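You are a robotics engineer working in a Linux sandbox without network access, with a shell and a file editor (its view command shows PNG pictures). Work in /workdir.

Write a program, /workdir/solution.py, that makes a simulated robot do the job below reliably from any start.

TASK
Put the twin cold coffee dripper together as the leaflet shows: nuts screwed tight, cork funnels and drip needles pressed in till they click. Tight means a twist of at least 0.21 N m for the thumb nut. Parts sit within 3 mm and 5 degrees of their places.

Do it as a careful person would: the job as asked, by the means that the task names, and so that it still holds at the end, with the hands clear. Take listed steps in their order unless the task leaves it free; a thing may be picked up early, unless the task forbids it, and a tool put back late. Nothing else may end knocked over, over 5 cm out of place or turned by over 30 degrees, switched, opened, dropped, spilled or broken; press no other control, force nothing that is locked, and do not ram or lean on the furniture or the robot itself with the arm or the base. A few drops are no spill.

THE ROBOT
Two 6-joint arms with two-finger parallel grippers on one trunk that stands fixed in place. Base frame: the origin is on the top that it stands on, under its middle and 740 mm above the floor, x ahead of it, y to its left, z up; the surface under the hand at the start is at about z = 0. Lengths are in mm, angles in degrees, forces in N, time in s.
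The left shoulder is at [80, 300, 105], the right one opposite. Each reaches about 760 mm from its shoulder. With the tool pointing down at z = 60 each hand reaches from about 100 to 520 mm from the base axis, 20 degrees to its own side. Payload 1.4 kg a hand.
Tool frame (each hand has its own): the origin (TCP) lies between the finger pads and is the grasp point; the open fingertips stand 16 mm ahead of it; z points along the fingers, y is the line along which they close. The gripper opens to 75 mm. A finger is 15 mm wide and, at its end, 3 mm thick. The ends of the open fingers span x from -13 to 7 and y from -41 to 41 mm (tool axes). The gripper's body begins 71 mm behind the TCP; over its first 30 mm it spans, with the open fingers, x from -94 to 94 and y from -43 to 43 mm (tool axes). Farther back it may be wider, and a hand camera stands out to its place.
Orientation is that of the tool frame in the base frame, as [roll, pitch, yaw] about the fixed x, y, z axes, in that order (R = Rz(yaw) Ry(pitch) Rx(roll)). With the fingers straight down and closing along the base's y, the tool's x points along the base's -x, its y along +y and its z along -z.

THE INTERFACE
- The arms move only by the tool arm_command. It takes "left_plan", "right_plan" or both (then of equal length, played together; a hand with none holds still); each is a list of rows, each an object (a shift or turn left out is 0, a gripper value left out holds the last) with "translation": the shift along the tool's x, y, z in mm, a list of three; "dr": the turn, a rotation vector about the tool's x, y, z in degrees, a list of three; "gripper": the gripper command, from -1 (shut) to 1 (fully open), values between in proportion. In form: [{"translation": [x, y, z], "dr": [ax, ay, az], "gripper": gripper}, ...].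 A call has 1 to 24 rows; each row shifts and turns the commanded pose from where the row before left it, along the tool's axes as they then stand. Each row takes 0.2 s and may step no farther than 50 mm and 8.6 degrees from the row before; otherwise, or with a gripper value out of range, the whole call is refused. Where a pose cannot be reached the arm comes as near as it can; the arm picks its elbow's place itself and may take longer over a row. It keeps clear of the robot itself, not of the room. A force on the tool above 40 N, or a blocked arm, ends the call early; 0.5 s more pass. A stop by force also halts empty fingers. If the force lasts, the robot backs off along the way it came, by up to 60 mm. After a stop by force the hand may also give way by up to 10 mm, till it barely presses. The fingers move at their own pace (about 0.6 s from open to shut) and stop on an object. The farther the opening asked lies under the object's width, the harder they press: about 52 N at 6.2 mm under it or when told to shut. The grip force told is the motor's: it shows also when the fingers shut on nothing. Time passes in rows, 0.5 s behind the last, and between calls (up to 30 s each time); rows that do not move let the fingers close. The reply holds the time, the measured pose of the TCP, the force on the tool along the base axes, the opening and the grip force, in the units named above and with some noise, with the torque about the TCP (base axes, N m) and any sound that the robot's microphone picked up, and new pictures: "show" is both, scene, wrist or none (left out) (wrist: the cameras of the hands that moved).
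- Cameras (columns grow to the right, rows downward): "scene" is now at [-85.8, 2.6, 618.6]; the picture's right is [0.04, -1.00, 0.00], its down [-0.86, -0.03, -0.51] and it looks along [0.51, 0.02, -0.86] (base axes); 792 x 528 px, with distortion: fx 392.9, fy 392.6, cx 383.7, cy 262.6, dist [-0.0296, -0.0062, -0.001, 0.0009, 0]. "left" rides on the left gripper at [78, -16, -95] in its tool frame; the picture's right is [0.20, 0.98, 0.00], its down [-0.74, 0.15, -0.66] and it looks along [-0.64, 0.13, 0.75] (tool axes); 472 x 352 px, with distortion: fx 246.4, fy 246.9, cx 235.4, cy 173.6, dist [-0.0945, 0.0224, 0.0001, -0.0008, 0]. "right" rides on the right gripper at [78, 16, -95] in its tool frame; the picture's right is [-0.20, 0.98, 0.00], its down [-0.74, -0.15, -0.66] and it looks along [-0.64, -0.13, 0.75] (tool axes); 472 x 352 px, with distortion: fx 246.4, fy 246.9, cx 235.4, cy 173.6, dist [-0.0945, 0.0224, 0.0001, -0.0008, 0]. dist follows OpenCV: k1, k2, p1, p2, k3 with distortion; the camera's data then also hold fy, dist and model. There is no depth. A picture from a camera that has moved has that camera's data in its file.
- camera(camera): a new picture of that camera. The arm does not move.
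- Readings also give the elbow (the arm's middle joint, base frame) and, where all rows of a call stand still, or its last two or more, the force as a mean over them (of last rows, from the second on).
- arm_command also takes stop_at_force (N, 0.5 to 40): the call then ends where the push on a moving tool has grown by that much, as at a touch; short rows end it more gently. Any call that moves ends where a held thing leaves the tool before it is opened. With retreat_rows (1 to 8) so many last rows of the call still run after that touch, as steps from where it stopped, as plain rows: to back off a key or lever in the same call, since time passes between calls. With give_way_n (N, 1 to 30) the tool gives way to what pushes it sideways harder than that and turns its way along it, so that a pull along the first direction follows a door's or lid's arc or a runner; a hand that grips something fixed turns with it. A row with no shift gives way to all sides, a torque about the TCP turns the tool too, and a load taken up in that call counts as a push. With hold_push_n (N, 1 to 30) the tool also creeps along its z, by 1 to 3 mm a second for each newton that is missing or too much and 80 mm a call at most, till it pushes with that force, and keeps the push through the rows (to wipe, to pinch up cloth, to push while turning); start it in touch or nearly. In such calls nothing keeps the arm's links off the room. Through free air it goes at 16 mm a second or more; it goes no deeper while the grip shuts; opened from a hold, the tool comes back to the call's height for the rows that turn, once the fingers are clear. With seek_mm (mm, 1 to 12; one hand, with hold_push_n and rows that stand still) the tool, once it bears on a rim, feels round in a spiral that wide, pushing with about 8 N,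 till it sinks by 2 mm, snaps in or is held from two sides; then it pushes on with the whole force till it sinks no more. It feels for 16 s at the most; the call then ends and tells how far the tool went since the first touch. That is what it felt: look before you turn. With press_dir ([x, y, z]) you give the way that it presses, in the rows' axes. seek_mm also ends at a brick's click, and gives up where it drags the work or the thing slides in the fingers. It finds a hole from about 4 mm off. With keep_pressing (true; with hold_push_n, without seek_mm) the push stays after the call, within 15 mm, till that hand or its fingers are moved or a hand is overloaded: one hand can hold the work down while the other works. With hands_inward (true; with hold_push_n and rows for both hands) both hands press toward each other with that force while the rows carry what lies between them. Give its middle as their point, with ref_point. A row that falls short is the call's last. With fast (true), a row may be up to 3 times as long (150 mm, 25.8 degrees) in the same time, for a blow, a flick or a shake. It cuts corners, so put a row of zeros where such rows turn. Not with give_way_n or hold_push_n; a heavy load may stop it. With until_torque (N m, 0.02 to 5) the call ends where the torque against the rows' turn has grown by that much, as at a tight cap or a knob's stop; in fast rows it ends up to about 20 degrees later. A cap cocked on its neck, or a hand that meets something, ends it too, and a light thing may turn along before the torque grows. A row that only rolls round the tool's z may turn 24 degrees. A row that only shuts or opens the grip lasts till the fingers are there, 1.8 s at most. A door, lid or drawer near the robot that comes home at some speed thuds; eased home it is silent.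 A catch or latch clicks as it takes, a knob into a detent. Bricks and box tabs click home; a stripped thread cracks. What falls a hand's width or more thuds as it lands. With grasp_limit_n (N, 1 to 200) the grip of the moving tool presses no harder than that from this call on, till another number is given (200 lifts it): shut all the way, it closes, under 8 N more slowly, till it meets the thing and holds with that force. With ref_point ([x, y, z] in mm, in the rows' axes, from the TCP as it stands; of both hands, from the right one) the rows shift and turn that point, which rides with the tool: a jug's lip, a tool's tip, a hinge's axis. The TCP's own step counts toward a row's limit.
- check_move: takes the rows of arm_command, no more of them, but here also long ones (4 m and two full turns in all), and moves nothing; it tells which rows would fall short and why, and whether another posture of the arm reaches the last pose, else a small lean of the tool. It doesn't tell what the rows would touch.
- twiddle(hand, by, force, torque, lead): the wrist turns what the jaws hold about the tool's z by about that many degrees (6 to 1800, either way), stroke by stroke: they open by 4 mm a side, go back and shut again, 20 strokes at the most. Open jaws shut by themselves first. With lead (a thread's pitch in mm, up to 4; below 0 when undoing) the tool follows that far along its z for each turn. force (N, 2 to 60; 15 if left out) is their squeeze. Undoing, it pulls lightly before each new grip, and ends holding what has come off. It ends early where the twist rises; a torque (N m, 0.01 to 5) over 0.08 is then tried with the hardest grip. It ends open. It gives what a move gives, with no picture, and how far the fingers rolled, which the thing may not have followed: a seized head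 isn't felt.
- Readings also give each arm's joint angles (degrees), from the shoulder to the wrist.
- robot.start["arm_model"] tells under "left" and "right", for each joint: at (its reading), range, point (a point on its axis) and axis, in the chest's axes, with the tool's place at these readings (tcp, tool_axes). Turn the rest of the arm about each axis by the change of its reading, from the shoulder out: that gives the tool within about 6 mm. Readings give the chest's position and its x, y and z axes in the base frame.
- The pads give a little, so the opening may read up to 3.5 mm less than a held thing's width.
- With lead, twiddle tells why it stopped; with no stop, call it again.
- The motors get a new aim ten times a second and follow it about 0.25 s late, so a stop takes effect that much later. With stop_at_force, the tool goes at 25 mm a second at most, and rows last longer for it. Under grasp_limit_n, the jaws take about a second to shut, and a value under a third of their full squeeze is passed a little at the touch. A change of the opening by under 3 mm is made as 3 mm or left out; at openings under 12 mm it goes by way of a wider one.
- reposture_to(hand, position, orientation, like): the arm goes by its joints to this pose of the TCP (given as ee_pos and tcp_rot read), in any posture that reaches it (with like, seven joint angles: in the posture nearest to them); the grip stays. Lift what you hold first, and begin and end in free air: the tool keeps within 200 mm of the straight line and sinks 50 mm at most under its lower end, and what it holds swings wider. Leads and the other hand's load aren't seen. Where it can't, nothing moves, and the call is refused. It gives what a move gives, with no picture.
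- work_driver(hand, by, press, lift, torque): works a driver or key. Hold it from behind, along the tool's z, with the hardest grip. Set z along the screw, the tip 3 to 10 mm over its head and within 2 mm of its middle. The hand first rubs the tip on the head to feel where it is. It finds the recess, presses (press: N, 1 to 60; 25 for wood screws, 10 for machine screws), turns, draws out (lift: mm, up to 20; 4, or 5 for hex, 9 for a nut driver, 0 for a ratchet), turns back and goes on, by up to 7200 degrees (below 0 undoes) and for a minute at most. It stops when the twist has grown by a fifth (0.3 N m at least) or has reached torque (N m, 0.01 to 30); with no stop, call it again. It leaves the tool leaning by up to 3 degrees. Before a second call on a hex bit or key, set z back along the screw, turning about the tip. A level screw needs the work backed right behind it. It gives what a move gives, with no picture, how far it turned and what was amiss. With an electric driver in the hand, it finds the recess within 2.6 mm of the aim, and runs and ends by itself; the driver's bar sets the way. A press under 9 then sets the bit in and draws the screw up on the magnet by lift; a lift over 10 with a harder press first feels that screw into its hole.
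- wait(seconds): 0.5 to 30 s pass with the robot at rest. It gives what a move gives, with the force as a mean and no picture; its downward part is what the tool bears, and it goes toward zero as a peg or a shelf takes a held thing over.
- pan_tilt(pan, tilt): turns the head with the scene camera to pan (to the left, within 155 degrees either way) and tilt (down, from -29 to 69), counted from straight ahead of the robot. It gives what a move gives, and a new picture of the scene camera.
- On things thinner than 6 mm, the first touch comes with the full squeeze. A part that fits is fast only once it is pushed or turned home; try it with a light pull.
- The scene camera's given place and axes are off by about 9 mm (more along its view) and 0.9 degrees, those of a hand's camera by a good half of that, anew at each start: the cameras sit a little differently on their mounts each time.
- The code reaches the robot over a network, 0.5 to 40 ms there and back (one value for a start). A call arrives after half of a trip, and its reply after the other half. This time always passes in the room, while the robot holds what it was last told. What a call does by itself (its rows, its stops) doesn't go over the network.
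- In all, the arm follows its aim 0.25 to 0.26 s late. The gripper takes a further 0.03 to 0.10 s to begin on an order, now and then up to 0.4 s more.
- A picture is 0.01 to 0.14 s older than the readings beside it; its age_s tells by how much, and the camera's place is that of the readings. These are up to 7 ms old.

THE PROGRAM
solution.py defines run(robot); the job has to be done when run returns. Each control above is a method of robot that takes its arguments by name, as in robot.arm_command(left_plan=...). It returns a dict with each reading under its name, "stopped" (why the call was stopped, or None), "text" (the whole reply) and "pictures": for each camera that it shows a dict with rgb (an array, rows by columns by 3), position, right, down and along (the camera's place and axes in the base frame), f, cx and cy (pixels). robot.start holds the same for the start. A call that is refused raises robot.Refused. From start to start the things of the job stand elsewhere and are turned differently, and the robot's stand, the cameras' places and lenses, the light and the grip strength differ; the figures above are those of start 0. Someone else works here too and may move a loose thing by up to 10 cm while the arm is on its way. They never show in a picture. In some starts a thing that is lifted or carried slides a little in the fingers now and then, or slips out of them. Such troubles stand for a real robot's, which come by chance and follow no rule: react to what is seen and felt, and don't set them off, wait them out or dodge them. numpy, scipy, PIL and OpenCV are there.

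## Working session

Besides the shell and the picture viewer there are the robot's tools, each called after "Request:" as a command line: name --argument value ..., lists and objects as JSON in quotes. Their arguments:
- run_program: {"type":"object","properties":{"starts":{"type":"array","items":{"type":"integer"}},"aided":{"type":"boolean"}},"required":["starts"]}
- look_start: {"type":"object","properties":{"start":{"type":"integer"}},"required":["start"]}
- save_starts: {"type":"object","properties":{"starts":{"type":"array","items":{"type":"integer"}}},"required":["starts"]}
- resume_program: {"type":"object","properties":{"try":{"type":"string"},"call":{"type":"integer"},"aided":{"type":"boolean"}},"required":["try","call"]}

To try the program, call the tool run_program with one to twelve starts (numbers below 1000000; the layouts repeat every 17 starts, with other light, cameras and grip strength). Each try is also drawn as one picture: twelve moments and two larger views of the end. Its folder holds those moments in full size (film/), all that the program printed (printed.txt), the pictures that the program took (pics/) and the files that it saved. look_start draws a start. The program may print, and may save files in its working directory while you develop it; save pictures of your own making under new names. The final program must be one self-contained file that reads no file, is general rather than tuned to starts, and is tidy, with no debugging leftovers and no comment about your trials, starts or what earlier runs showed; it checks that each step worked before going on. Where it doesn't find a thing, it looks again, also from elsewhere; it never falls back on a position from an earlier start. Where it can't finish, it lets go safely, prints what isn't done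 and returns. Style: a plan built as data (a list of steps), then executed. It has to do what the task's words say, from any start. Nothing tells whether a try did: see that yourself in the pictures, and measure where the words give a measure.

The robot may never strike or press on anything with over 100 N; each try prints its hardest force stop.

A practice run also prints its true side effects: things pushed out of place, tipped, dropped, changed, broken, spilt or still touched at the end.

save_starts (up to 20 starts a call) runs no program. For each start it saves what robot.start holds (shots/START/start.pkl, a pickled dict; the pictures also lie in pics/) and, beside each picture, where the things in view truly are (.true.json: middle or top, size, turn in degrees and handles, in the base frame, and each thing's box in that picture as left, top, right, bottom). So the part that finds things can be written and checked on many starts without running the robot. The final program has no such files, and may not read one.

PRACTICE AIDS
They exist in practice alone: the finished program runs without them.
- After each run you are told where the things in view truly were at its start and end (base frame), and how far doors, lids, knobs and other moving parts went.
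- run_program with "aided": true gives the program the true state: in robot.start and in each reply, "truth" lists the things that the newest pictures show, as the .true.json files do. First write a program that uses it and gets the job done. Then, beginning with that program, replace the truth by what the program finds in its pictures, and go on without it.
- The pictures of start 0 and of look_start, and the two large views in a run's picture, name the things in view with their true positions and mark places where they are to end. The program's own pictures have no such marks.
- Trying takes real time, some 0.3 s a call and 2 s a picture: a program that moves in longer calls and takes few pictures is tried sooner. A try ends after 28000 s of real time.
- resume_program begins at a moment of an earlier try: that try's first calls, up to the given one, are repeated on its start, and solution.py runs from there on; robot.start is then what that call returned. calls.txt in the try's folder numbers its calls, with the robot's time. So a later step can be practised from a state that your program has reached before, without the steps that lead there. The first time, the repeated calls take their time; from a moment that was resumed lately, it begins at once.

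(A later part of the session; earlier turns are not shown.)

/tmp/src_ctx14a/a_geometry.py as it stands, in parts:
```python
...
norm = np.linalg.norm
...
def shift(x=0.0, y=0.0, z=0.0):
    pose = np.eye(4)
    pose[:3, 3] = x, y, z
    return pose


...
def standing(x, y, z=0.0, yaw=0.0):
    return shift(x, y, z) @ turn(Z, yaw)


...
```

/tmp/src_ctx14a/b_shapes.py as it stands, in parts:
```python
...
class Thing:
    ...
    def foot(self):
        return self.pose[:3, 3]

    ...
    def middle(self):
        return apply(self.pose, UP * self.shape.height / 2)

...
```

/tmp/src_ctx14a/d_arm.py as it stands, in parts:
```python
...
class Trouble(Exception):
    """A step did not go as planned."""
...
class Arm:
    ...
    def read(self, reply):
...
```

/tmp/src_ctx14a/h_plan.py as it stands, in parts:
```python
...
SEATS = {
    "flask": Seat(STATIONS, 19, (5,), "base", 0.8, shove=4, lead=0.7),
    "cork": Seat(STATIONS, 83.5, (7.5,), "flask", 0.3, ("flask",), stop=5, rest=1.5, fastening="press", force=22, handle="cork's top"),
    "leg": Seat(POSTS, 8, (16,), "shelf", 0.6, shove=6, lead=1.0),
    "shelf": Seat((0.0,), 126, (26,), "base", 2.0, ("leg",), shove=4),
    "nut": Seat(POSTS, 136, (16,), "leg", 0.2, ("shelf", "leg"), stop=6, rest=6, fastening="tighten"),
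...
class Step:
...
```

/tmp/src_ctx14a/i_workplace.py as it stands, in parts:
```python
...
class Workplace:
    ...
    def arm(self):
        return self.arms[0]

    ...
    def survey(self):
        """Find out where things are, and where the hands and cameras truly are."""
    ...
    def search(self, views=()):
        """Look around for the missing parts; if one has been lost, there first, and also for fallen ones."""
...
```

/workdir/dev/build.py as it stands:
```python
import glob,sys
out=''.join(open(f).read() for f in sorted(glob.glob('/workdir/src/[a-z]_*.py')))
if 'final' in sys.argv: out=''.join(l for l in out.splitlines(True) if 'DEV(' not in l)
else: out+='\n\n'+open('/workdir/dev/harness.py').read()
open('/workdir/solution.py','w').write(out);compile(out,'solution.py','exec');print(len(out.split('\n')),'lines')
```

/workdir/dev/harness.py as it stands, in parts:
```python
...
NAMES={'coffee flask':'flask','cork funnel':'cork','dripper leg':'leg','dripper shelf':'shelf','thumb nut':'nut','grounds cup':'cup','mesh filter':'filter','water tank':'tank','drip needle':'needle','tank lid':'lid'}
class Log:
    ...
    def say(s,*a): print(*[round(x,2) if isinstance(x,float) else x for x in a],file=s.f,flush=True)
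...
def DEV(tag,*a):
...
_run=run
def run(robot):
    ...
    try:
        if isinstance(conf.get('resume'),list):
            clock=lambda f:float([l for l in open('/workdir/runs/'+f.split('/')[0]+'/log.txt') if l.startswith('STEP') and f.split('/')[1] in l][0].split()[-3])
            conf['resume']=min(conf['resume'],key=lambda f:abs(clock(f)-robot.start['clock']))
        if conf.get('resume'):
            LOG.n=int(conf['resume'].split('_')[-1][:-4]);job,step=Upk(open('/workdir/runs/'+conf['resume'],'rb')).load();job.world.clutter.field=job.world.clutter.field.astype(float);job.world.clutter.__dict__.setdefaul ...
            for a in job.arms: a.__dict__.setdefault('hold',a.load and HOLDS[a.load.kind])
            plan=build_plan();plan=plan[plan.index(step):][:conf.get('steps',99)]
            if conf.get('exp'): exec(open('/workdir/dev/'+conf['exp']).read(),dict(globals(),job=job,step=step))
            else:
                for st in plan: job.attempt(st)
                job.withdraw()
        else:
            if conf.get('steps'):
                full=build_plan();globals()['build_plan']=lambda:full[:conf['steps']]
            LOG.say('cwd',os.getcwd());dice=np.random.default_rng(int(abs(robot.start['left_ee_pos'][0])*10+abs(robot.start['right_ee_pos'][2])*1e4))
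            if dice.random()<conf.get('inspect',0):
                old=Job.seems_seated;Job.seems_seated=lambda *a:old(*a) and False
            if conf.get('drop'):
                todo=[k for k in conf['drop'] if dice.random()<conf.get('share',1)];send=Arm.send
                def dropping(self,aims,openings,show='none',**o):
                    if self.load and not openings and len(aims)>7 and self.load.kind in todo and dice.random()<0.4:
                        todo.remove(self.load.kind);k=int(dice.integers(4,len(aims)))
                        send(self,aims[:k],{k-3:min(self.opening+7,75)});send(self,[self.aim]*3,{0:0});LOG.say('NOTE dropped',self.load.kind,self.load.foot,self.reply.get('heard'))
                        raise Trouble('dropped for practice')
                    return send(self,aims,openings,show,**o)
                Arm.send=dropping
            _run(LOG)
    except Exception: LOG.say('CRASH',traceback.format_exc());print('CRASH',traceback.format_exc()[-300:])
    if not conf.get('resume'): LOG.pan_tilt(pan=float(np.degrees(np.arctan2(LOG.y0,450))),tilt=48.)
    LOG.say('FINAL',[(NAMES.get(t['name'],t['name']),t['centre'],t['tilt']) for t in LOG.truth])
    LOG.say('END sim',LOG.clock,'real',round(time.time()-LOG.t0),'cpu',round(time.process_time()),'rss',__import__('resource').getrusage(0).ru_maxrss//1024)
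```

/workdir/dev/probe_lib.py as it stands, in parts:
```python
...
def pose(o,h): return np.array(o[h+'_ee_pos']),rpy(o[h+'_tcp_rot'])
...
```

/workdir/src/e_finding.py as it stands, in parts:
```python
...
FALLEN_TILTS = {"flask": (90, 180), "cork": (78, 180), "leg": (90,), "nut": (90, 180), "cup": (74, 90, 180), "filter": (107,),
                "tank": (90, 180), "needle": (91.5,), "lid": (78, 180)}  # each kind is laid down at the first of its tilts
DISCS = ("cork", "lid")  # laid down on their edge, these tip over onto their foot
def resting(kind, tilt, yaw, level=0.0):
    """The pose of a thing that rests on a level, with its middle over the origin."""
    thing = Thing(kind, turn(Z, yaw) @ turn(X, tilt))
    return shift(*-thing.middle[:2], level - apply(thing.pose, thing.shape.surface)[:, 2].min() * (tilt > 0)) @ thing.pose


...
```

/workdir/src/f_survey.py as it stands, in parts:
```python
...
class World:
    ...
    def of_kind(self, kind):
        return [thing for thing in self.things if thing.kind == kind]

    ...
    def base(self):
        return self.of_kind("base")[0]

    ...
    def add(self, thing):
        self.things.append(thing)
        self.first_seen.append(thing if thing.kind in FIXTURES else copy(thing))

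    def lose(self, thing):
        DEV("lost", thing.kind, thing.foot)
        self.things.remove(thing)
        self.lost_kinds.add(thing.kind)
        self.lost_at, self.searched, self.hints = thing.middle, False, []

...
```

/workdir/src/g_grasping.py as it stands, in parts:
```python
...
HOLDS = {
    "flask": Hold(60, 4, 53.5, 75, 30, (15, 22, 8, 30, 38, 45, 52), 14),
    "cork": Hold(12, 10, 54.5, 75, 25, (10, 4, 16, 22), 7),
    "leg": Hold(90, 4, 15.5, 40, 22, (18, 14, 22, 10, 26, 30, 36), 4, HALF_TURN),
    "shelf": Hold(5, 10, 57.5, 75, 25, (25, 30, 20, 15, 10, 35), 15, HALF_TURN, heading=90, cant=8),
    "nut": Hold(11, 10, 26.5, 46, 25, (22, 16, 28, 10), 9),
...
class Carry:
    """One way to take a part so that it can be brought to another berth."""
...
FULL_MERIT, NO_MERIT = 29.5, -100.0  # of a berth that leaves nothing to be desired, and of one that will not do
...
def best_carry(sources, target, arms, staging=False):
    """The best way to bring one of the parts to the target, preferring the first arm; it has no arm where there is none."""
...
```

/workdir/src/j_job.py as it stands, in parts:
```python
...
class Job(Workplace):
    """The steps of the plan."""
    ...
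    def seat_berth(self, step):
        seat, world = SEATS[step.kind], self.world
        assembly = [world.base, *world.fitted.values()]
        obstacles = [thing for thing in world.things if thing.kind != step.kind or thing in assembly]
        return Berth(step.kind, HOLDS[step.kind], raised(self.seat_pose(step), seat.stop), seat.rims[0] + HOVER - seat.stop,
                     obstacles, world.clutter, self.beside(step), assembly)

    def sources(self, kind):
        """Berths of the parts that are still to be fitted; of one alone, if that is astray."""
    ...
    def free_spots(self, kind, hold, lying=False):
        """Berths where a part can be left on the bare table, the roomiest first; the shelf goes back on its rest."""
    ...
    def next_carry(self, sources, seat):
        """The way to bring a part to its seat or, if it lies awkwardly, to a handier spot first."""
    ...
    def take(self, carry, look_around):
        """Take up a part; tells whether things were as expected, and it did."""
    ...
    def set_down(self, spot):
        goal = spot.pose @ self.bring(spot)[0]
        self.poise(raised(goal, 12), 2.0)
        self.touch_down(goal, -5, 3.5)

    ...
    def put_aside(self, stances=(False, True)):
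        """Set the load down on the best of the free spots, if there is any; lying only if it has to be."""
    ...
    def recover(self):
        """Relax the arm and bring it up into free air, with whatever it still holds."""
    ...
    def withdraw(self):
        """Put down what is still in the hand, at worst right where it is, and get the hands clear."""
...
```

```bash
cd /workdir; grep -n -E "STEP|TROUBLE|lost|found|fallen|examined|take " runs/054_start51/log.txt | sed -n '/nut/,$p' | head -30 | cut -c1-220; echo; grep -n -E "STEP|TROUBLE|lost|found|examined|take " runs/053_start43/log.txt | head -24 | cut -c1-200;  echo; grep -n -E "STEP|TROUBLE|lost|found|examined|take " runs/053_start39/log.txt | grep -v "^[0-9]*:found" | head -24 | cut -c1-200
```

```text
27:found nut [207.66 251.77   0.  ] 0.85
28:found nut [314.45 236.66   0.  ] 0.79
88:STEP fit the left flask state_22.pkl sim 86.2 real 114
89:take flask [114.11 -44.24  -0.  ] right 57.2 15.0 70.0 to [372.99  24.47  19.  ] 0.0
140:STEP fit the right flask state_38.pkl sim 119.4 real 164
141:take flask [ 232.89 -327.77    0.  ] right 54.6 15.0 -40.0 to [371.71 -75.52  19.  ] 0.0
210:STEP fit the left cork state_60.pkl sim 157.9 real 219
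211:take cork [109.26 108.91   0.  ] right 56.68 10.0 90.0 to [372.99  24.47  88.5 ] 0.0
262:STEP press the left cork state_76.pkl sim 185.6 real 258
286:STEP fit the right cork state_89.pkl sim 202.3 real 280
287:take cork [ 469.39 -266.23    0.  ] right 54.96 10.0 -50.0 to [371.71 -75.52  88.5 ] 0.0
334:STEP press the right cork state_103.pkl sim 230.0 real 318
363:STEP fit the left leg state_119.pkl sim 249.1 real 343
364:take leg [491.39 -77.21   4.  ] right 48.12 26.0 -1.03 to [373.82  89.46   8.  ] 0.0
421:STEP fit the right leg state_138.pkl sim 284.2 real 396
422:take leg [492.98  22.77   4.  ] right 42.77 36.0 -0.23 to [ 370.89 -140.52    8.  ] 0.0
479:STEP fit the shelf state_157.pkl sim 313.8 real 442
480:take shelf [247.12 -23.89  12.  ] right 54.01 25.0 89.3 to [372.35 -25.53 126.  ] 0.0
507:TROUBLE fit the shelf the shelf has slid in the fingers
526:STEP fit the shelf state_172.pkl sim 342.6 real 484
527:take shelf [244.54 -25.8   12.53] right 51.31 25.0 89.49 to [372.35 -25.53 126.  ] 0.0
577:STEP fit the left nut state_189.pkl sim 369.9 real 531
578:take nut [204.35 252.29   0.  ] right 51.94 28.0 70.0 to [373.82  89.46 142.  ] 0.0
665:STEP tighten the left nut state_217.pkl sim 415.7 real 612
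766:STEP fit the right nut state_277.pkl sim 564.1 real 926
770:take nut [310.09 235.95  -0.  ] right 41.41 38.0 60.0 to [ 460. -320.    0.] 0.0
796:TROUBLE fit the right nut the right arm was stopped in row 23 (right hand): the held thing left the tool; the commanded pose is now the measured one
798:lost nut [ 396.31 -330.06  109.01]
800:STEP fit the right nut state_290.pkl sim 601.7 real 966
804:found nut [ 379.55 -316.83    0.  ] 0.84

15:found tank [338.95 573.2    0.  ] 0.65
16:found tank [491.44 -26.83   0.  ] 0.65
17:found cork [ 82.79 140.8    0.  ] 0.9
18:found cork [325.51 474.54   0.  ] 0.75
19:found filter [471.63 146.4    0.  ] 0.75
20:found filter [490.93 403.12   0.  ] 0.7
21:found lid [462.03  66.36   0.  ] 0.88
22:found lid [631.97 608.59   0.  ] 0.81
23:found flask [487.87 501.67   0.  ] 0.55
24:found flask [310.52  48.03   0.  ] 0.4
25:found nut [219.03 484.42   0.  ] 0.84
55:found cup [582.99   5.09   0.  ] 0.55
58:found cup [126.82 564.11  -0.  ] 0.62
76:found nut [108.54 417.07   0.  ] 0.72
103:STEP fit the left flask state_26.pkl sim 108.8 real 139
104:take flask [483.12 500.7   -0.  ] left 56.93 15.0 0.0 to [367.69 320.95  19.  ] 0.0
134:TROUBLE fit the left flask dropped for practice
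136:lost flask [366.42 344.87 118.67]
138:STEP fit the left flask state_38.pkl sim 131.9 real 173
155:examined flask [472.8  507.43  27.  ] [471.05 503.08  26.64] 90.0 0.2
159:take flask [455.64 470.54  26.64] left 7.44 100.0 64.67 to [104. -60.  27.] 90.0
201:take flask [104.07 -60.37  27.  ] left 44.64 55.0 -0.0 to [460. 520.   0.] 0.0
205:lost flask [104.07 -60.37  27.  ]
223:examined flask [139.99 -95.66  27.  ] [140.84 -92.21  28.74] 90.0 0.16

86:STEP fit the left flask state_19.pkl sim 75.0 real 109
87:take flask [127.36 479.82   0.  ] left 58.11 15.0 90.0 to [369.7  324.59  19.  ] 0.0
115:TROUBLE fit the left flask dropped for practice
117:lost flask [300.54 399.99 123.08]
119:STEP fit the left flask state_30.pkl sim 104.0 real 147
135:examined flask [283.49 513.29  27.  ] [285.78 514.07  26.64] 90.0 0.22
139:take flask [305.68 544.07  26.64] left 41.33 45.0 56.45 to [140. 540.   0.] 0.0
145:take flask [301.29 540.25  26.64] left 44.45 45.0 55.35 to [140. 540.   0.] 0.0
```

```bash
cd /workdir; cat > dev/exp_invert.py <<'E'
w=job.world
def hop(thing,hold,stances):
    src=[replace(b,hold=hold) for b in job.sources(thing.kind) if b.close[0] is thing]
    best=Carry(NO_MERIT);seen=[]
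    for spot in job.free_spots(thing.kind,hold):
        p=spot.pose[:3,3]
        if p[0]<260 or any(norm(p-q)<1 for q in seen): continue
        seen.append(p)
        for st in stances:
            c=best_carry(src,replace(spot,pose=shift(*p)@st),job.arms,staging=True)
            if c.merit>best.merit: best=c
        if best.merit>15 or len(seen)>4: break
    if not best.arm: raise Trouble('no hop')
    if not job.take(best,False):
        if thing not in w.things: raise Trouble('gone')
        return hop(thing,hold,stances)
    job.set_down(best.target)
kinds=list(conf['kinds']);i=int(dice.integers(len(kinds)))
for kind in [kinds[(i+k*conf.get('stride',1))%len(kinds)] for k in range(conf.get('count',2))]:
  try:
    LOG.say('NOTE invert',kind)
    thing=min(w.of_kind(kind),key=lambda t:abs(t.foot[0]-330)+0.3*abs(t.foot[1]-w.base.foot[1]));step=Step('fit',kind,SEATS[kind].places[0])
    hop(thing,HOLDS[kind],[resting(kind,102 if kind in DISCS else FALLEN_TILTS[kind][0],yaw) for yaw in range(0,360,45)])
    if kind not in DISCS:
        hop(thing,HOLDS['inverted '+kind],[resting(kind,180,0)])
        if dice.random()<0.5: w.lose(thing)
        else: thing.pose=standing(*thing.middle[:2]);w.lost_kinds.add(kind);LOG.say('NOTE believed upright')
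    spot=thing.middle.copy();done=False
    for attempt in range(10):
      try:
        DEV('step',job,step)
        if not w.searched: job.search()
        src=job.sources(kind);seat=job.seat_berth(step)
        src=[min(src,key=lambda b:norm(b.pose[:2,3]-spot[:2]))];th=src[0].close[0]
        c=job.next_carry(src,seat);up=th.upright
        if job.take(c,False):
            if up: job.put_aside();done=True;break
            job.set_down(c.target);spot=c.target.pose[:3,3]
      except Trouble as e:
        LOG.say('TROUBLE',e);job.recover()
        if job.arm.load: job.put_aside()
    LOG.say('NOTE result',kind,done,[(t['centre'],t['tilt']) for t in LOG.truth if NAMES.get(t['name'])==kind])
  except Exception as e:
    LOG.say('TROUBLE',traceback.format_exc()[-300:]);job.withdraw()
job.withdraw()
E
python3 - <<'E'
s=open('/workdir/dev/harness.py').read()
s=s.replace("            _run(LOG)\n","            if conf.get('exp'):\n                job=Job(LOG);job.survey();exec(open('/workdir/dev/'+conf['exp']).read(),dict(globals(),job=job,conf=conf,dice=dice))\n            else: _run(LOG)\n")
open('/workdir/dev/harness.py','w').write(s)
E
echo "{'exp':'exp_invert.py','kinds':['flask','nut','cork','flask','lid','cup','nut','tank'],'count':2}" > dev/conf.txt; python3 dev/build.py
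```

```text
2590 lines
```

Request:
run_program --starts '[57,58,59,60,61,62,63,64]' --aided true

```text
start 57: the program ran to its end; ended at 385 s after 139 calls; force stops 0; side effects: none; picture: runs/056_start57/film.png
truly, at the start (base frame, mm): dripper shelf middle [245.0, -230.0, 17.0], turned -90.0 degrees; dripper leg middle [490.0, -180.0, 76.0], turned -90.0 degrees; coffee flask middle [292.0, 150.0, 36.0], turned -19.0 degrees; grounds cup middle [287.0, 54.0, 34.0], turned 3.0 degrees; mesh filter middle [122.0, -179.0, 30.0], turned -45.0 degrees; water tank middle [461.0, 97.0, 48.0], turned 34.0 degrees; tank lid middle [436.0, -18.0, 8.0], turned 61.0 degrees; dripper leg middle [490.0, -280.0, 76.0], turned -90.0 degrees; coffee flask middle [103.0, -520.0, 36.0], turned 21.0 degrees; grounds cup middle [463.0, -528.0, 34.0], turned 37.0 degrees; mesh filter middle [488.0, -447.0, 30.0], turned 82.0 degrees; water tank middle [633.0, -538.0, 48.0], turned -132.0 degrees; tank lid middle [487.0, -371.0, 8.0], turned 97.0 degrees; cork funnel middle [145.0, 115.0, 8.0], turned -126.0 degrees; thumb nut middle [157.0, -28.0, 8.0], turned 179.0 degrees; drip needle middle [230.0, -417.0, 52.0], turned 90.0 degrees
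truly, at the end (base frame, mm): dripper shelf middle [245.0, -230.0, 17.0], turned -90.0 degrees; dripper leg middle [490.0, -171.0, 76.0], turned -90.0 degrees; coffee flask middle [378.0, 53.0, 27.0], turned 88.0 degrees; grounds cup middle [308.0, 65.0, 27.0], turned -87.0 degrees; mesh filter middle [122.0, -179.0, 30.0], turned -45.0 degrees; water tank middle [486.0, 70.0, 48.0], turned 1.0 degrees; tank lid middle [436.0, -18.0, 8.0], turned 61.0 degrees; dripper leg middle [490.0, -342.0, 25.0], turned 90.0 degrees; coffee flask middle [100.0, -518.0, 36.0], turned 20.0 degrees; grounds cup middle [463.0, -528.0, 34.0], turned 37.0 degrees; mesh filter middle [488.0, -447.0, 30.0], turned 82.0 degrees; water tank middle [633.0, -538.0, 48.0], turned -132.0 degrees; tank lid middle [487.0, -372.0, 8.0], turned 97.0 degrees; cork funnel middle [145.0, 115.0, 8.0], turned -126.0 degrees; thumb nut middle [157.0, -28.0, 8.0], turned 179.0 degrees; drip needle middle [230.0, -417.0, 52.0], turned 90.0 degrees

start 58: the program ran to its end; ended at 254 s after 87 calls; force stops 0; side effects: none; picture: runs/056_start58/film.png
truly, at the start (base frame, mm): dripper shelf middle [245.0, 170.0, 17.0], turned -90.0 degrees; dripper leg middle [490.0, 220.0, 76.0], turned -90.0 degrees; coffee flask middle [111.0, 459.0, 36.0], turned 148.0 degrees; grounds cup middle [402.0, 452.0, 34.0], turned -92.0 degrees; mesh filter middle [487.0, 507.0, 30.0], turned 83.0 degrees; water tank middle [610.0, 484.0, 48.0], turned 108.0 degrees; tank lid middle [248.0, 519.0, 8.0], turned -70.0 degrees; dripper leg middle [490.0, 120.0, 76.0], turned -90.0 degrees; coffee flask middle [310.0, -138.0, 36.0], turned 141.0 degrees; grounds cup middle [160.0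, -147.0, 34.0], turned 167.0 degrees; mesh filter middle [467.0, -51.0, 30.0], turned 96.0 degrees; water tank middle [540.0, -157.0, 48.0], turned 34.0 degrees; tank lid middle [475.0, 33.0, 8.0], turned 93.0 degrees; cork funnel middle [363.0, 374.0, 8.0], turned 101.0 degrees; thumb nut middle [157.0, 307.0, 8.0], turned 148.0 degrees; drip needle middle [230.0, -17.0, 52.0], turned 90.0 degrees
truly, at the end (base frame, mm): dripper shelf middle [245.0, 170.0, 17.0], turned -90.0 degrees; dripper leg middle [490.0, 220.0, 76.0], turned -90.0 degrees; coffee flask middle [111.0, 459.0, 36.0], turned 148.0 degrees; grounds cup middle [349.0, 504.0, 34.0], turned -91.0 degrees; mesh filter middle [487.0, 507.0, 30.0], turned 83.0 degrees; water tank middle [610.0, 484.0, 48.0], turned 108.0 degrees; tank lid middle [248.0, 519.0, 8.0], turned -70.0 degrees; dripper leg middle [490.0, 120.0, 76.0], turned -90.0 degrees; coffee flask middle [413.0, -150.0, 27.0], turned -1.0 degrees; grounds cup middle [160.0, -147.0, 34.0], turned 167.0 degrees; mesh filter middle [467.0, -51.0, 30.0], turned 96.0 degrees; water tank middle [540.0, -157.0, 48.0], turned 34.0 degrees; tank lid middle [475.0, 33.0, 8.0], turned 93.0 degrees; cork funnel middle [301.0, -47.0, 8.0], turned 148.0 degrees; thumb nut middle [157.0, 307.0, 8.0], turned 148.0 degrees; drip needle middle [230.0, -17.0, 52.0], turned 90.0 degrees

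start 59: the program ran to its end; ended at 173 s after 55 calls; force stops 0; side effects: none; picture: runs/056_start59/film.png
truly, at the start (base frame, mm): dripper shelf middle [245.0, 70.0, 17.0], turned -90.0 degrees; dripper leg middle [490.0, 120.0, 76.0], turned -90.0 degrees; coffee flask middle [494.0, 335.0, 36.0], turned -150.0 degrees; grounds cup middle [478.0, 220.0, 34.0], turned -31.0 degrees; water tank middle [340.0, 349.0, 48.0], turned -116.0 degrees; tank lid middle [607.0, 354.0, 8.0], turned -65.0 degrees; dripper leg middle [490.0, 20.0, 76.0], turned -90.0 degrees; coffee flask middle [320.0, -175.0, 36.0], turned -175.0 degrees; grounds cup middle [159.0, 2.0, 34.0], turned -91.0 degrees; mesh filter middle [625.0, -208.0, 30.0], turned 83.0 degrees; water tank middle [73.0, -97.0, 48.0], turned 117.0 degrees; tank lid middle [445.0, -148.0, 8.0], turned 92.0 degrees; thumb nut middle [66.0, 131.0, 8.0], turned -29.0 degrees; drip needle middle [230.0, -117.0, 52.0], turned 90.0 degrees; cork funnel middle [488.0, -245.0, 8.0], turned 125.0 degrees; thumb nut middle [172.0, 68.0, 8.0], turned -61.0 degrees
truly, at the end (base frame, mm): dripper shelf middle [245.0, 70.0, 17.0], turned -90.0 degrees; dripper leg middle [490.0, 120.0, 76.0], turned -90.0 degrees; coffee flask middle [494.0, 335.0, 36.0], turned -150.0 degrees; grounds cup middle [478.0, 220.0, 34.0], turned -31.0 degrees; mesh filter middle [577.0, 449.0, 30.0], turned 148.0 degrees; water tank middle [340.0, 356.0, 48.0], turned -115.0 degrees; tank lid middle [607.0, 354.0, 8.0], turned -65.0 degrees; dripper leg middle [490.0, 20.0, 76.0], turned -90.0 degrees; coffee flask middle [320.0, -175.0, 36.0], turned -175.0 degrees; grounds cup middle [159.0, 2.0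, 34.0], turned -91.0 degrees; mesh filter middle [625.0, -208.0, 30.0], turned 83.0 degrees; water tank middle [73.0, -97.0, 48.0], turned 117.0 degrees; tank lid middle [445.0, -148.0, 8.0], turned 92.0 degrees; cork funnel middle [176.0, 418.0, 8.0], turned -92.0 degrees; thumb nut middle [66.0, 131.0, 8.0], turned -29.0 degrees; drip needle middle [230.0, -117.0, 52.0], turned 90.0 degrees

start 60: the program ran to its end; ended at 196 s after 64 calls; force stops 0; side effects: none; picture: runs/056_start60/film.png
truly, at the start (base frame, mm): dripper shelf middle [245.0, 270.0, 17.0], turned -90.0 degrees; dripper leg middle [490.0, 320.0, 76.0], turned -90.0 degrees; coffee flask middle [485.0, 500.0, 36.0], turned -78.0 degrees; grounds cup middle [130.0, 560.0, 34.0], turned 94.0 degrees; mesh filter middle [490.0, 402.0, 30.0], turned 72.0 degrees; water tank middle [337.0, 571.0, 48.0], turned -70.0 degrees; tank lid middle [628.0, 606.0, 8.0], turned -56.0 degrees; dripper leg middle [490.0, 220.0, 76.0], turned -90.0 degrees; coffee flask middle [313.0, 47.0, 36.0], turned 12.0 degrees; grounds cup middle [587.0, 3.0, 34.0], turned -97.0 degrees; mesh filter middle [472.0, 146.0, 30.0], turned 153.0 degrees; water tank middle [494.0, -27.0, 48.0], turned -59.0 degrees; tank lid middle [464.0, 66.0, 8.0], turned 7.0 degrees; cork funnel middle [325.0, 473.0, 8.0], turned 128.0 degrees; thumb nut middle [218.0, 483.0, 8.0], turned -111.0 degrees; drip needle middle [230.0, 83.0, 52.0], turned 90.0 degrees
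truly, at the end (base frame, mm): dripper shelf middle [245.0, 270.0, 17.0], turned -90.0 degrees; dripper leg middle [490.0, 320.0, 76.0], turned -90.0 degrees; coffee flask middle [499.0, 501.0, 36.0], turned -74.0 degrees; grounds cup middle [389.0, -22.0, 27.0], turned -136.0 degrees; mesh filter middle [490.0, 402.0, 30.0], turned 72.0 degrees; water tank middle [337.0, 571.0, 48.0], turned -70.0 degrees; tank lid middle [628.0, 606.0, 8.0], turned -56.0 degrees; dripper leg middle [490.0, 220.0, 76.0], turned -90.0 degrees; coffee flask middle [313.0, 47.0, 36.0], turned 12.0 degrees; grounds cup middle [587.0, 3.0, 34.0], turned -97.0 degrees; mesh filter middle [472.0, 146.0, 30.0], turned 153.0 degrees; water tank middle [494.0, -27.0, 48.0], turned -59.0 degrees; tank lid middle [464.0, 66.0, 8.0], turned 7.0 degrees; cork funnel middle [325.0, 473.0, 8.0], turned 128.0 degrees; thumb nut middle [428.0, 589.0, 8.0], turned 161.0 degrees; drip needle middle [230.0, 83.0, 52.0], turned 90.0 degrees

start 61: the program ran to its end; ended at 154 s after 47 calls; force stops 0; side effects: none; picture: runs/056_start61/film.png
truly, at the start (base frame, mm): dripper shelf middle [245.0, 20.0, 17.0], turned -90.0 degrees; dripper leg middle [490.0, 70.0, 76.0], turned -90.0 degrees; coffee flask middle [260.0, 315.0, 36.0], turned -119.0 degrees; grounds cup middle [348.0, 271.0, 34.0], turned -67.0 degrees; mesh filter middle [131.0, 164.0, 30.0], turned -144.0 degrees; water tank middle [609.0, 327.0, 48.0], turned -33.0 degrees; tank lid middle [491.0, 266.0, 8.0], turned 89.0 degrees; dripper leg middle [490.0, -30.0, 76.0], turned -90.0 degrees; coffee flask middle [292.0, -273.0, 36.0], turned 155.0 degrees; grounds cup middle [382.0, -276.0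, 34.0], turned 5.0 degrees; mesh filter middle [165.0, -211.0, 30.0], turned -17.0 degrees; water tank middle [498.0, -263.0, 48.0], turned 155.0 degrees; tank lid middle [639.0, -257.0, 8.0], turned -95.0 degrees; cork funnel middle [151.0, -7.0, 8.0], turned 86.0 degrees; thumb nut middle [186.0, 318.0, 8.0], turned -141.0 degrees; drip needle middle [230.0, -167.0, 52.0], turned 90.0 degrees
truly, at the end (base frame, mm): dripper shelf middle [245.0, 20.0, 17.0], turned -90.0 degrees; dripper leg middle [490.0, 70.0, 76.0], turned -90.0 degrees; coffee flask middle [260.0, 315.0, 36.0], turned -119.0 degrees; grounds cup middle [292.0, 211.0, 31.0], turned 25.0 degrees; mesh filter middle [131.0, 164.0, 30.0], turned -144.0 degrees; water tank middle [609.0, 327.0, 48.0], turned -33.0 degrees; tank lid middle [491.0, 266.0, 8.0], turned 89.0 degrees; dripper leg middle [490.0, -30.0, 76.0], turned -90.0 degrees; coffee flask middle [292.0, -273.0, 36.0], turned 155.0 degrees; grounds cup middle [382.0, -276.0, 34.0], turned 5.0 degrees; mesh filter middle [165.0, -211.0, 30.0], turned -17.0 degrees; water tank middle [498.0, -263.0, 48.0], turned 155.0 degrees; tank lid middle [639.0, -257.0, 8.0], turned -95.0 degrees; cork funnel middle [151.0, -7.0, 8.0], turned 86.0 degrees; thumb nut middle [186.0, 318.0, 8.0], turned -141.0 degrees; drip needle middle [230.0, -167.0, 52.0], turned 90.0 degrees

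start 62: the program ran to its end; ended at 153 s after 41 calls; force stops 0; side effects: none; picture: runs/056_start62/film.png
truly, at the start (base frame, mm): dripper shelf middle [245.0, -30.0, 17.0], turned -90.0 degrees; dripper leg middle [490.0, 20.0, 76.0], turned -90.0 degrees; coffee flask middle [279.0, 182.0, 36.0], turned 114.0 degrees; grounds cup middle [477.0, 263.0, 34.0], turned -100.0 degrees; mesh filter middle [117.0, 0.0, 30.0], turned -94.0 degrees; water tank middle [248.0, 361.0, 48.0], turned -39.0 degrees; tank lid middle [479.0, 155.0, 8.0], turned 102.0 degrees; dripper leg middle [490.0, -80.0, 76.0], turned -90.0 degrees; coffee flask middle [463.0, -242.0, 36.0], turned -105.0 degrees; grounds cup middle [49.0, -126.0, 34.0], turned -123.0 degrees; mesh filter middle [157.0, -202.0, 30.0], turned 9.0 degrees; water tank middle [519.0, -340.0, 48.0], turned -102.0 degrees; tank lid middle [390.0, -329.0, 8.0], turned -72.0 degrees; cork funnel middle [117.0, 117.0, 8.0], turned -144.0 degrees; thumb nut middle [412.0, 285.0, 8.0], turned -70.0 degrees; drip needle middle [230.0, -217.0, 52.0], turned 90.0 degrees
truly, at the end (base frame, mm): dripper shelf middle [245.0, -30.0, 17.0], turned -90.0 degrees; dripper leg middle [490.0, 20.0, 76.0], turned -90.0 degrees; coffee flask middle [279.0, 182.0, 36.0], turned 114.0 degrees; grounds cup middle [477.0, 263.0, 34.0], turned -100.0 degrees; mesh filter middle [117.0, 0.0, 30.0], turned -94.0 degrees; water tank middle [248.0, 361.0, 48.0], turned -39.0 degrees; tank lid middle [479.0, 155.0, 8.0], turned 102.0 degrees; dripper leg middle [490.0, -80.0, 76.0], turned -90.0 degrees; coffee flask middle [463.0, -242.0, 36.0], turned -105.0 degrees; grounds cup middle [49.0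, -126.0, 34.0], turned -123.0 degrees; mesh filter middle [157.0, -202.0, 30.0], turned 9.0 degrees; water tank middle [519.0, -340.0, 48.0], turned -102.0 degrees; tank lid middle [390.0, -329.0, 8.0], turned -72.0 degrees; cork funnel middle [117.0, 117.0, 8.0], turned -144.0 degrees; thumb nut middle [412.0, 285.0, 8.0], turned -70.0 degrees; drip needle middle [230.0, -217.0, 52.0], turned 90.0 degrees

start 63: the program ran to its end; ended at 396 s after 150 calls; force stops 0; side effects: none; picture: runs/056_start63/film.png
truly, at the start (base frame, mm): dripper shelf middle [245.0, 70.0, 17.0], turned -90.0 degrees; dripper leg middle [490.0, 120.0, 76.0], turned -90.0 degrees; coffee flask middle [532.0, 351.0, 36.0], turned -130.0 degrees; grounds cup middle [207.0, 459.0, 34.0], turned -34.0 degrees; mesh filter middle [406.0, 339.0, 30.0], turned -125.0 degrees; water tank middle [568.0, 444.0, 48.0], turned -60.0 degrees; tank lid middle [481.0, 196.0, 8.0], turned -70.0 degrees; dripper leg middle [490.0, 20.0, 76.0], turned -90.0 degrees; coffee flask middle [400.0, -132.0, 36.0], turned 75.0 degrees; grounds cup middle [508.0, -236.0, 34.0], turned -15.0 degrees; mesh filter middle [106.0, -88.0, 30.0], turned -176.0 degrees; water tank middle [414.0, -224.0, 48.0], turned 160.0 degrees; tank lid middle [159.0, -193.0, 8.0], turned 148.0 degrees; cork funnel middle [161.0, 258.0, 8.0], turned -64.0 degrees; thumb nut middle [158.0, 170.0, 8.0], turned 134.0 degrees; drip needle middle [230.0, -117.0, 52.0], turned 90.0 degrees
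truly, at the end (base frame, mm): dripper shelf middle [245.0, 70.0, 17.0], turned -90.0 degrees; dripper leg middle [490.0, 120.0, 76.0], turned -90.0 degrees; coffee flask middle [532.0, 351.0, 36.0], turned -130.0 degrees; grounds cup middle [207.0, 459.0, 34.0], turned -34.0 degrees; mesh filter middle [406.0, 339.0, 30.0], turned -125.0 degrees; water tank middle [568.0, 444.0, 48.0], turned -60.0 degrees; tank lid middle [481.0, 196.0, 8.0], turned -70.0 degrees; dripper leg middle [490.0, 20.0, 76.0], turned -90.0 degrees; coffee flask middle [397.0, -224.0, 27.0], turned -90.0 degrees; grounds cup middle [508.0, -236.0, 34.0], turned -15.0 degrees; mesh filter middle [106.0, -88.0, 30.0], turned -176.0 degrees; water tank middle [321.0, 294.0, 48.0], turned -97.0 degrees; tank lid middle [159.0, -193.0, 8.0], turned 148.0 degrees; cork funnel middle [161.0, 258.0, 8.0], turned -64.0 degrees; thumb nut middle [158.0, 170.0, 8.0], turned 134.0 degrees; drip needle middle [230.0, -117.0, 52.0], turned 90.0 degrees

start 64: the program ran to its end; ended at 212 s after 75 calls; force stops 0; side effects: none; picture: runs/056_start64/film.png
truly, at the start (base frame, mm): dripper shelf middle [245.0, 270.0, 17.0], turned -90.0 degrees; dripper leg middle [490.0, 320.0, 76.0], turned -90.0 degrees; coffee flask middle [191.0, 646.0, 36.0], turned -82.0 degrees; grounds cup middle [421.0, 526.0, 34.0], turned -170.0 degrees; mesh filter middle [296.0, 523.0, 30.0], turned -8.0 degrees; water tank middle [513.0, 605.0, 48.0], turned -169.0 degrees; tank lid middle [480.0, 399.0, 8.0], turned 105.0 degrees; dripper leg middle [490.0, 220.0, 76.0], turned -90.0 degrees; coffee flask middle [100.0, 83.0, 36.0], turned -38.0 degrees; grounds cup middle [136.0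, 177.0, 34.0], turned 80.0 degrees; mesh filter middle [385.0, 53.0, 30.0], turned -177.0 degrees; water tank middle [607.0, -58.0, 48.0], turned 0.0 degrees; tank lid middle [505.0, -26.0, 8.0], turned -97.0 degrees; cork funnel middle [78.0, 484.0, 8.0], turned 118.0 degrees; thumb nut middle [156.0, 384.0, 8.0], turned 158.0 degrees; drip needle middle [230.0, 83.0, 52.0], turned 90.0 degrees
truly, at the end (base frame, mm): dripper shelf middle [245.0, 270.0, 17.0], turned -90.0 degrees; dripper leg middle [490.0, 320.0, 76.0], turned -90.0 degrees; coffee flask middle [345.0, -32.0, 27.0], turned -1.0 degrees; grounds cup middle [421.0, 526.0, 34.0], turned -170.0 degrees; mesh filter middle [296.0, 523.0, 30.0], turned -8.0 degrees; water tank middle [513.0, 605.0, 48.0], turned -169.0 degrees; tank lid middle [244.0, 602.0, 8.0], turned -58.0 degrees; dripper leg middle [490.0, 220.0, 76.0], turned -90.0 degrees; coffee flask middle [100.0, 83.0, 36.0], turned -38.0 degrees; grounds cup middle [136.0, 177.0, 34.0], turned 80.0 degrees; mesh filter middle [385.0, 53.0, 30.0], turned -177.0 degrees; water tank middle [607.0, -58.0, 48.0], turned 0.0 degrees; tank lid middle [505.0, -26.0, 8.0], turned -97.0 degrees; thumb nut middle [156.0, 384.0, 8.0], turned 158.0 degrees; drip needle middle [230.0, 83.0, 52.0], turned 90.0 degrees; cork funnel middle [301.0, 65.0, 8.0], turned 108.0 degrees
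```

```bash
cd /workdir; for r in runs/056_*; do echo == $r; grep -E "NOTE|TROUBLE|Trouble|^lost|examined|^take |way up|CRASH|SLID" $r/log.txt | cut -c1-170; done
```

```text
== runs/056_start57
NOTE invert tank
take tank [455.75 108.02  -0.  ] right 53.38 55.0 80.0 to [ 246.41 -573.59   27.7 ] 90.0
SLID [ -0.45  -0.6  -24.68] 71.49
take tank [ 244.82 -575.85   27.7 ] right -6.92 115.0 45.0 to [ 380. -540.   95.] 180.0
lost tank [ 382.55 -538.46   95.  ]
take tank [ 383.63 -539.67   -0.  ] right 57.08 35.0 -70.0 to [ 367.59 -169.55  179.  ] 0.0
way up 0.0 [105.53   0.74] [249.8    1.13]
take tank [ 380.13 -530.66   95.  ] right 0.31 115.0 -50.0 to [ 106.41 -633.59   27.7 ] 90.0
take tank [ 382.31 -540.63   95.  ] right 0.31 115.0 -70.0 to [ 106.41 -633.59   27.7 ] 90.0
way up 180.0 [110.85   0.62] [74.3   0.52]
take tank [ 106.07 -633.26   27.7 ] right 23.29 60.0 45.0 to [480.  80.   0.] 0.0
take tank [480.98  81.6    0.  ] right 58.91 35.0 40.47 to [ 367.59 -169.55  179.  ] 0.0
way up 0.0 [174.63   1.5 ] [144.68   0.67]
NOTE result tank True [([486.0, 70.0, 48.0], 0), ([633.0, -538.0, 48.0], 0)]
NOTE invert flask
take flask [286.79 160.08  -0.  ] right 24.52 65.0 50.0 to [354.54 105.46  27.  ] 90.0
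take flask [295.2  164.68  -0.  ] right 25.15 65.0 50.0 to [354.54 105.46  27.  ] 90.0
take flask [307.61 172.28  -0.  ] left 18.21 50.0 -160.0 to [416.  80.  27.] 90.0
take flask [287.96 159.05  -0.  ] left 24.83 50.0 -170.0 to [416.  80.  27.] 90.0
SLID [ 3.08 -0.26 -4.98] 19.04
TROUBLE Traceback (most recent call last):
<run_path>.Trouble: no hop
== runs/056_start58
NOTE invert cork
take cork [362.16 381.4    0.  ] left 31.81 41.0 150.0 to [ 420.   -147.83   30.03] 102.0
SLID [-0.98  0.57  0.42] 8.63
lost cork [ 421.19 -149.31   30.03]
take cork [ 428.39 -182.19    0.  ] right 33.43 5.0 120.0 to [140. 140.   0.] 0.0
way up 0.0 [127.2    1.77] [140.7    0.86]
NOTE result cork True [([301.0, -47.0, 8.0], 0)]
NOTE invert flask
take flask [ 305.95 -130.86    0.  ] left 48.53 55.0 50.0 to [ 420. -176.   27.] 90.0
TROUBLE Traceback (most recent call last):
<run_path>.Trouble: no hop
== runs/056_start59
NOTE invert nut
take nut [176.3   65.72   0.  ] left 28.6 50.0 -100.0 to [285.66 274.34  13.3 ] 90.0
SLID [ 0.48 -0.52 -0.28] 10.26
TROUBLE Traceback (most recent call last):
<run_path>.Trouble: no hop
NOTE invert cork
take cork [180.53 415.55  -0.  ] left 33.21 46.0 -50.0 to [285.53 425.53  30.03] 102.0
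TROUBLE <module>
    raise Trouble(f"the {self.name} hand has come down on something")
<run_path>.Trouble: the left hand has come down on something
== runs/056_start60
NOTE invert cup
take cup [126.59 556.98   0.  ] left 48.46 52.0 180.0 to [403.11 -63.11  20.34] 74.0
TROUBLE Traceback (most recent call last):
<run_path>.Trouble: no hop
NOTE invert nut
take nut [214.87 477.43  -0.  ] left 20.97 50.0 10.0 to [420.  568.   13.3] 90.0
TROUBLE Traceback (most recent call last):
<run_path>.Trouble: no hop
== runs/056_start61
NOTE invert lid
TROUBLE Traceback (most recent call last):
<run_path>.Trouble: no hop
NOTE invert cup
take cup [347.75 271.17  -0.  ] left 54.61 47.0 -90.0 to [312.68 220.    20.34] 74.0
SLID [-1.84 -5.13  5.56] 44.87
TROUBLE Traceback (most recent call last):
<run_path>.Trouble: no hop
== runs/056_start62
NOTE invert nut
TROUBLE Traceback (most recent call last):
<run_path>.Trouble: no hop
NOTE invert tank
take tank [249.49 367.96   0.  ] right 24.86 75.0 80.0 to [346.41 233.59  27.7 ] 90.0
TROUBLE module>
    raise Trouble(f"the {self.name} hand has come down on something")
<run_path>.Trouble: the right hand has come down on something
== runs/056_start63
NOTE invert tank
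take tank [ 417.37 -217.11    0.  ] left 51.17 55.0 -60.0 to [353.59 266.41  27.7 ] 90.0
take tank [356.43 266.54  27.7 ] left 45.15 120.0 -45.0 to [ 380. -240.   95.] 180.0
NOTE believed upright
take tank [ 381.68 -242.32    0.  ] left 54.62 50.0 -60.0 to [374.39 126.79 179.  ] 0.0
take tank [ 386.85 -244.57    0.  ] left 54.61 50.0 -60.0 to [374.39 126.79 179.  ] 0.0
take tank [ 396.03 -250.5     0.  ] left 54.61 50.0 -60.0 to [374.39 126.79 179.  ] 0.0
take tank [ 386.07 -239.53    0.  ] left 54.61 50.0 -60.0 to [374.39 126.79 179.  ] 0.0
way up 0.0 [76.48  0.54] [183.77   0.89]
take tank [ 383.96 -243.71   95.  ] left 2.21 115.0 -80.0 to [92.5 80.  27.7] 90.0
way up 180.0 [128.2    0.79] [85.03  0.79]
TROUBLE the left arm fell short
take tank [174.95  45.43  27.7 ] left 41.21 45.0 -45.0 to [320. 300.   0.] 0.0
take tank [180.21  37.26  27.7 ] left 45.47 45.0 -44.94 to [320. 300.   0.] 0.0
SLID [ -1.65 -10.06   0.46] 45.26
TROUBLE the arm is too short for that
take tank [380.88 280.79   0.  ] left 58.67 35.0 -0.13 to [374.39 126.79 179.  ] 0.0
take tank [385.09 288.12   0.  ] left 58.75 35.0 -0.13 to [374.39 126.79 179.  ] 0.0
way up 0.0 [165.04   1.31] [196.24   0.64]
NOTE result tank True [([568.0, 444.0, 48.0], 0), ([321.0, 294.0, 48.0], 0)]
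NOTE invert flask
take flask [ 403.8  -125.63   -0.  ] right 46.3 45.0 130.0 to [ 416. -240.   27.] 90.0
take flask [407.62 -96.82  -0.  ] right 50.56 55.0 130.0 to [ 436. -220.   27.] 90.0
TROUBLE Traceback (most recent call last):
<run_path>.Trouble: no hop
== runs/056_start64
NOTE invert flask
take flask [189.9  645.99   0.  ] left 51.48 55.0 170.0 to [340. -76.  27.] 90.0
SLID [  0.5   -2.21 -11.62] 15.98
TROUBLE Traceback (most recent call last):
<run_path>.Trouble: no hop
NOTE invert lid
take lid [480.09 398.71  -0.  ] left 41.72 51.0 -30.0 to [307.83 600.    30.03] 102.0
lost lid [307.83 601.1   30.03]
take lid [342.39 603.     0.  ] left 48.39 42.0 70.0 to [370.24 319.76 272.  ] 0.0
way up 0.0 [185.5   1.5] [115.06   0.52]
NOTE result lid True [([244.0, 602.0, 8.0], 0), ([505.0, -26.0, 8.0], 0)]
```

```bash
cd /workdir; grep -E "truth tank" runs/056_start57/log.txt | cut -c1-150; grep -E "truth cork|pic " runs/056_start58/log.txt | cut -c1-150 | sed -n 7,30p; grep -E "truth lid|pic " runs/056_start64/log.txt | cut -c1-150 | tail -18;  grep -B12 -A1 "TROUBLE <module" runs/056_start59/log.txt | cut -c1-170;  grep -B12 -A1 "TROUBLE module" runs/056_start62/log.txt | cut -c1-170
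```

```text
   truth tank [461.0, 97.0, 48.0] [0.0, 95.0] tilt 0 yaw 34.0 | believed-true [-8.14 11.43] 0.1 tilt 0.0
   truth tank [440.0, -21.0, 124.0] [76.0, 172.0] tilt 0 yaw 33.0 | believed-true [-4.74  9.14] 25.4 tilt 1.6
   truth tank [305.0, -504.0, 131.0] [84.0, 178.0] tilt 80 yaw -38.0 | believed-true [-2.28  7.38] 41.6 tilt 84.6
   truth tank [287.0, -543.0, 53.0] [9.0, 98.0] tilt 84 yaw -40.0 | believed-true [-3.66  7.07] 42.5 tilt 88.7
   truth tank [281.0, -549.0, 28.0] [-12.0, 68.0] tilt 90 yaw -45.0 | believed-true [-0.88  9.3 ] 40.9 tilt 90.0
   truth tank [247.0, -560.0, 129.0] [88.0, 169.0] tilt 94 yaw -47.0 | believed-true [-1.52  7.65] 45.7 tilt 93.6
   truth tank [381.0, -394.0, 135.0] [74.0, 196.0] tilt 149 yaw -49.0 | believed-true [-2.01 10.16] 101.5 tilt 149.2
   truth tank [381.0, -552.0, 75.0] [27.0, 123.0] tilt 180 yaw -44.0 | believed-true [-1.48 10.05] 95.7 tilt 179.4
   truth tank [329.0, -405.0, 133.0] [83.0, 182.0] tilt 177 yaw -45.0 | believed-true [-0.67  7.64] 98.5 tilt 177.7
   truth tank [112.0, -598.0, 130.0] [80.0, 180.0] tilt 104 yaw -63.0 | believed-true [-0.57  5.4 ] 63.6 tilt 104.5
   truth tank [138.0, -606.0, 51.0] [14.0, 89.0] tilt 90 yaw -45.0 | believed-true [-0.48  6.11] 38.9 tilt 90.7
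   truth tank [136.0, -602.0, 28.0] [-11.0, 68.0] tilt 90 yaw -45.0 | believed-true [-2.26  5.83] 40.6 tilt 90.0
   truth tank [167.0, -570.0, 128.0] [89.0, 168.0] tilt 90 yaw -46.0 | believed-true [-1.11  7.74] 40.7 tilt 90.0
   truth tank [369.0, -30.0, 160.0] [112.0, 209.0] tilt 1 yaw 2.0 | believed-true [-4.16 10.56] 1.6 tilt 0.8
   truth tank [480.0, 67.0, 71.0] [22.0, 119.0] tilt 2 yaw 2.0 | believed-true [-4.06  9.66] 1.3 tilt 1.5
   truth tank [486.0, 71.0, 48.0] [0.0, 95.0] tilt 0 yaw 2.0 | believed-true [-5.32  9.99] -0.2 tilt 0.0
   truth tank [442.0, 33.0, 140.0] [91.0, 189.0] tilt 2 yaw 2.0 | believed-true [-4.51  9.63] 2.5 tilt 1.6
   truth tank [439.0, 30.0, 144.0] [95.0, 192.0] tilt 2 yaw 2.0 | believed-true [-3.94  9.98] 2.5 tilt 1.8
   truth tank [481.0, 67.0, 72.0] [24.0, 120.0] tilt 1 yaw 2.0 | believed-true [-4.63  9.16] 0.8 tilt 1.0
   pic v007_calibration.jpg
   pic v008_search.jpg
   pic v009_approach.jpg
   pic v010_look.jpg
   truth cork [363.0, 374.0, 8.0] [0.0, 16.0] tilt 0 yaw 101.0 | believed-true [-2.25  7.51] -2.3 tilt 0.0
   truth cork [294.0, 405.0, 92.0] [83.0, 101.0] tilt 3 yaw 102.0 | believed-true [-1.59  9.51] -0.4 tilt 3.2
   pic v011_inhand.jpg
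   truth cork [422.0, -13.0, 137.0] [96.0, 177.0] tilt 97 yaw 173.0 | believed-true [-3.23  7.58] 42.3 tilt 101.3
   pic v012_inhand.jpg
   truth cork [422.0, -142.0, 54.0] [14.0, 94.0] tilt 98 yaw 172.0 | believed-true [-5.25  6.61] 41.2 tilt 101.7
   pic v013_inhand.jpg
   pic v014_search.jpg
   pic v015_approach.jpg
   pic v016_look.jpg
   truth cork [432.0, -190.0, 8.0] [0.0, 16.0] tilt 0 yaw -128.0 | believed-true [-0.5   5.25] -1.4 tilt 0.0
   truth cork [430.0, -187.0, 77.0] [67.0, 86.0] tilt 2 yaw -129.0 | believed-true [-2.45  6.86] 1.3 tilt 2.9
   pic v017_inhand.jpg
   truth cork [296.0, -55.0, 107.0] [94.0, 120.0] tilt 9 yaw 147.0 | believed-true [-0.08  9.47] 5.1 tilt 9.9
   pic v018_inhand.jpg
   truth cork [300.0, -50.0, 35.0] [27.0, 44.0] tilt 1 yaw 146.0 | believed-true [-1.77  9.67] -0.9 tilt 0.3
   pic v019_inhand.jpg
   pic v020_approach.jpg
   pic v021_look.jpg
   pic v022_inhand.jpg
   pic v015_look.jpg
   truth lid [480.0, 399.0, 8.0] [0.0, 16.0] tilt 0 yaw 105.0 | believed-true [ 0.87 -2.12] -1.4 tilt 0.0
   truth lid [390.0, 451.0, 106.0] [97.0, 115.0] tilt 2 yaw 105.0 | believed-true [ 1.38 -0.92] 0.6 tilt 1.9
   pic v016_inhand.jpg
   truth lid [198.0, 599.0, 137.0] [97.0, 178.0] tilt 102 yaw -102.0 | believed-true [0.04 0.13] 40.0 tilt 101.3
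   pic v017_inhand.jpg
   truth lid [299.0, 601.0, 59.0] [19.0, 100.0] tilt 103 yaw -102.0 | believed-true [ 0.73 -0.13] 39.9 tilt 102.4
   pic v018_inhand.jpg
   pic v019_search.jpg
   pic v020_approach.jpg
   pic v021_look.jpg
   truth lid [344.0, 602.0, 8.0] [0.0, 16.0] tilt 0 yaw -48.0 | believed-true [-4.    0.98] -0.4 tilt 0.0
   truth lid [315.0, 534.0, 105.0] [96.0, 114.0] tilt 1 yaw -48.0 | believed-true [-1.13  0.26] 1.2 tilt 1.3
   pic v022_inhand.jpg
   truth lid [206.0, 535.0, 112.0] [104.0, 121.0] tilt 1 yaw -58.0 | believed-true [-1.32 -0.01] 1.1 tilt 0.6
   pic v023_inhand.jpg
   truth lid [243.0, 600.0, 35.0] [27.0, 44.0] tilt 0 yaw -58.0 | believed-true [-2.11 -0.36] 0.9 tilt 0.2
   pic v024_inhand.jpg
  #42 arm_command left t=148.4 real=6.4 rows=22 F=[1.5, -1.7, 1.3] w=74.5 
review cork [180.53 415.55  -0.  ] [0.17 1.96 0.  ] 0.91
   pic v013_approach.jpg
  #43 arm_command left t=150.7 real=3.3 rows=8 F=[0.5, -1.6, 2.1] w=74.5 
review cork [180.7  417.51  -0.  ] [ 1.26 -0.37 -0.  ] 0.7
pinpoint [-0.15  0.2  -1.  ]
   pic v014_look.jpg
   truth cork [176.0, 418.0, 8.0] [0.0, 16.0] tilt 0 yaw -92.0 | believed-true [ 5.81 -0.67] -1.0 tilt 0.0
  #44 arm_command left t=152.0 real=1.6 rows=3 F=[-1.2, -2.7, 12.2] w=74.2 
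settle [ 0.42 -0.39 11.77] [-1.2, -2.7, 12.2]
  #45 arm_command left t=152.8 real=1.8 rows=1 F=[-0.1, -6.7, 21.1] w=74.0 
settle [ 2.06  1.05 13.28] [-0.1, -6.7, 21.1]
TROUBLE <module>
  File "<string>", line 14, in hop
  #28 arm_command right t=127.7 real=5.9 rows=24 F=[-0.6, -2.2, 0.5] w=74.9 
  #29 arm_command right t=129.4 real=2.7 rows=6 F=[-0.2, -0.7, 2.0] w=74.9 
   pic v008_approach.jpg
  #30 arm_command right t=131.6 real=3.4 rows=8 F=[-2.0, -4.5, 0.2] w=74.9 
review tank [249.49 367.96   0.  ] [-1.62  5.4  -0.  ] 0.75
pinpoint [-0.6  -2.02  0.88]
   pic v009_look.jpg
   truth tank [248.0, 361.0, 48.0] [0.0, 95.0] tilt 0 yaw -39.0 | believed-true [-0.72 10.34] 0.9 tilt 0.0
  #31 arm_command right t=133.2 real=1.4 rows=3 F=[-0.8, -5.4, 1.8] w=74.9 
settle [ 1.49 -0.63 10.28] [-0.8, -5.4, 1.8]
  #32 arm_command right t=133.9 real=0.8 rows=1 F=[0.7, 0.5, 3.7] w=74.9 
settle [ 1.34  0.58 11.49] [0.7, 0.5, 3.7]
TROUBLE module>
  File "<string>", line 14, in hop
```

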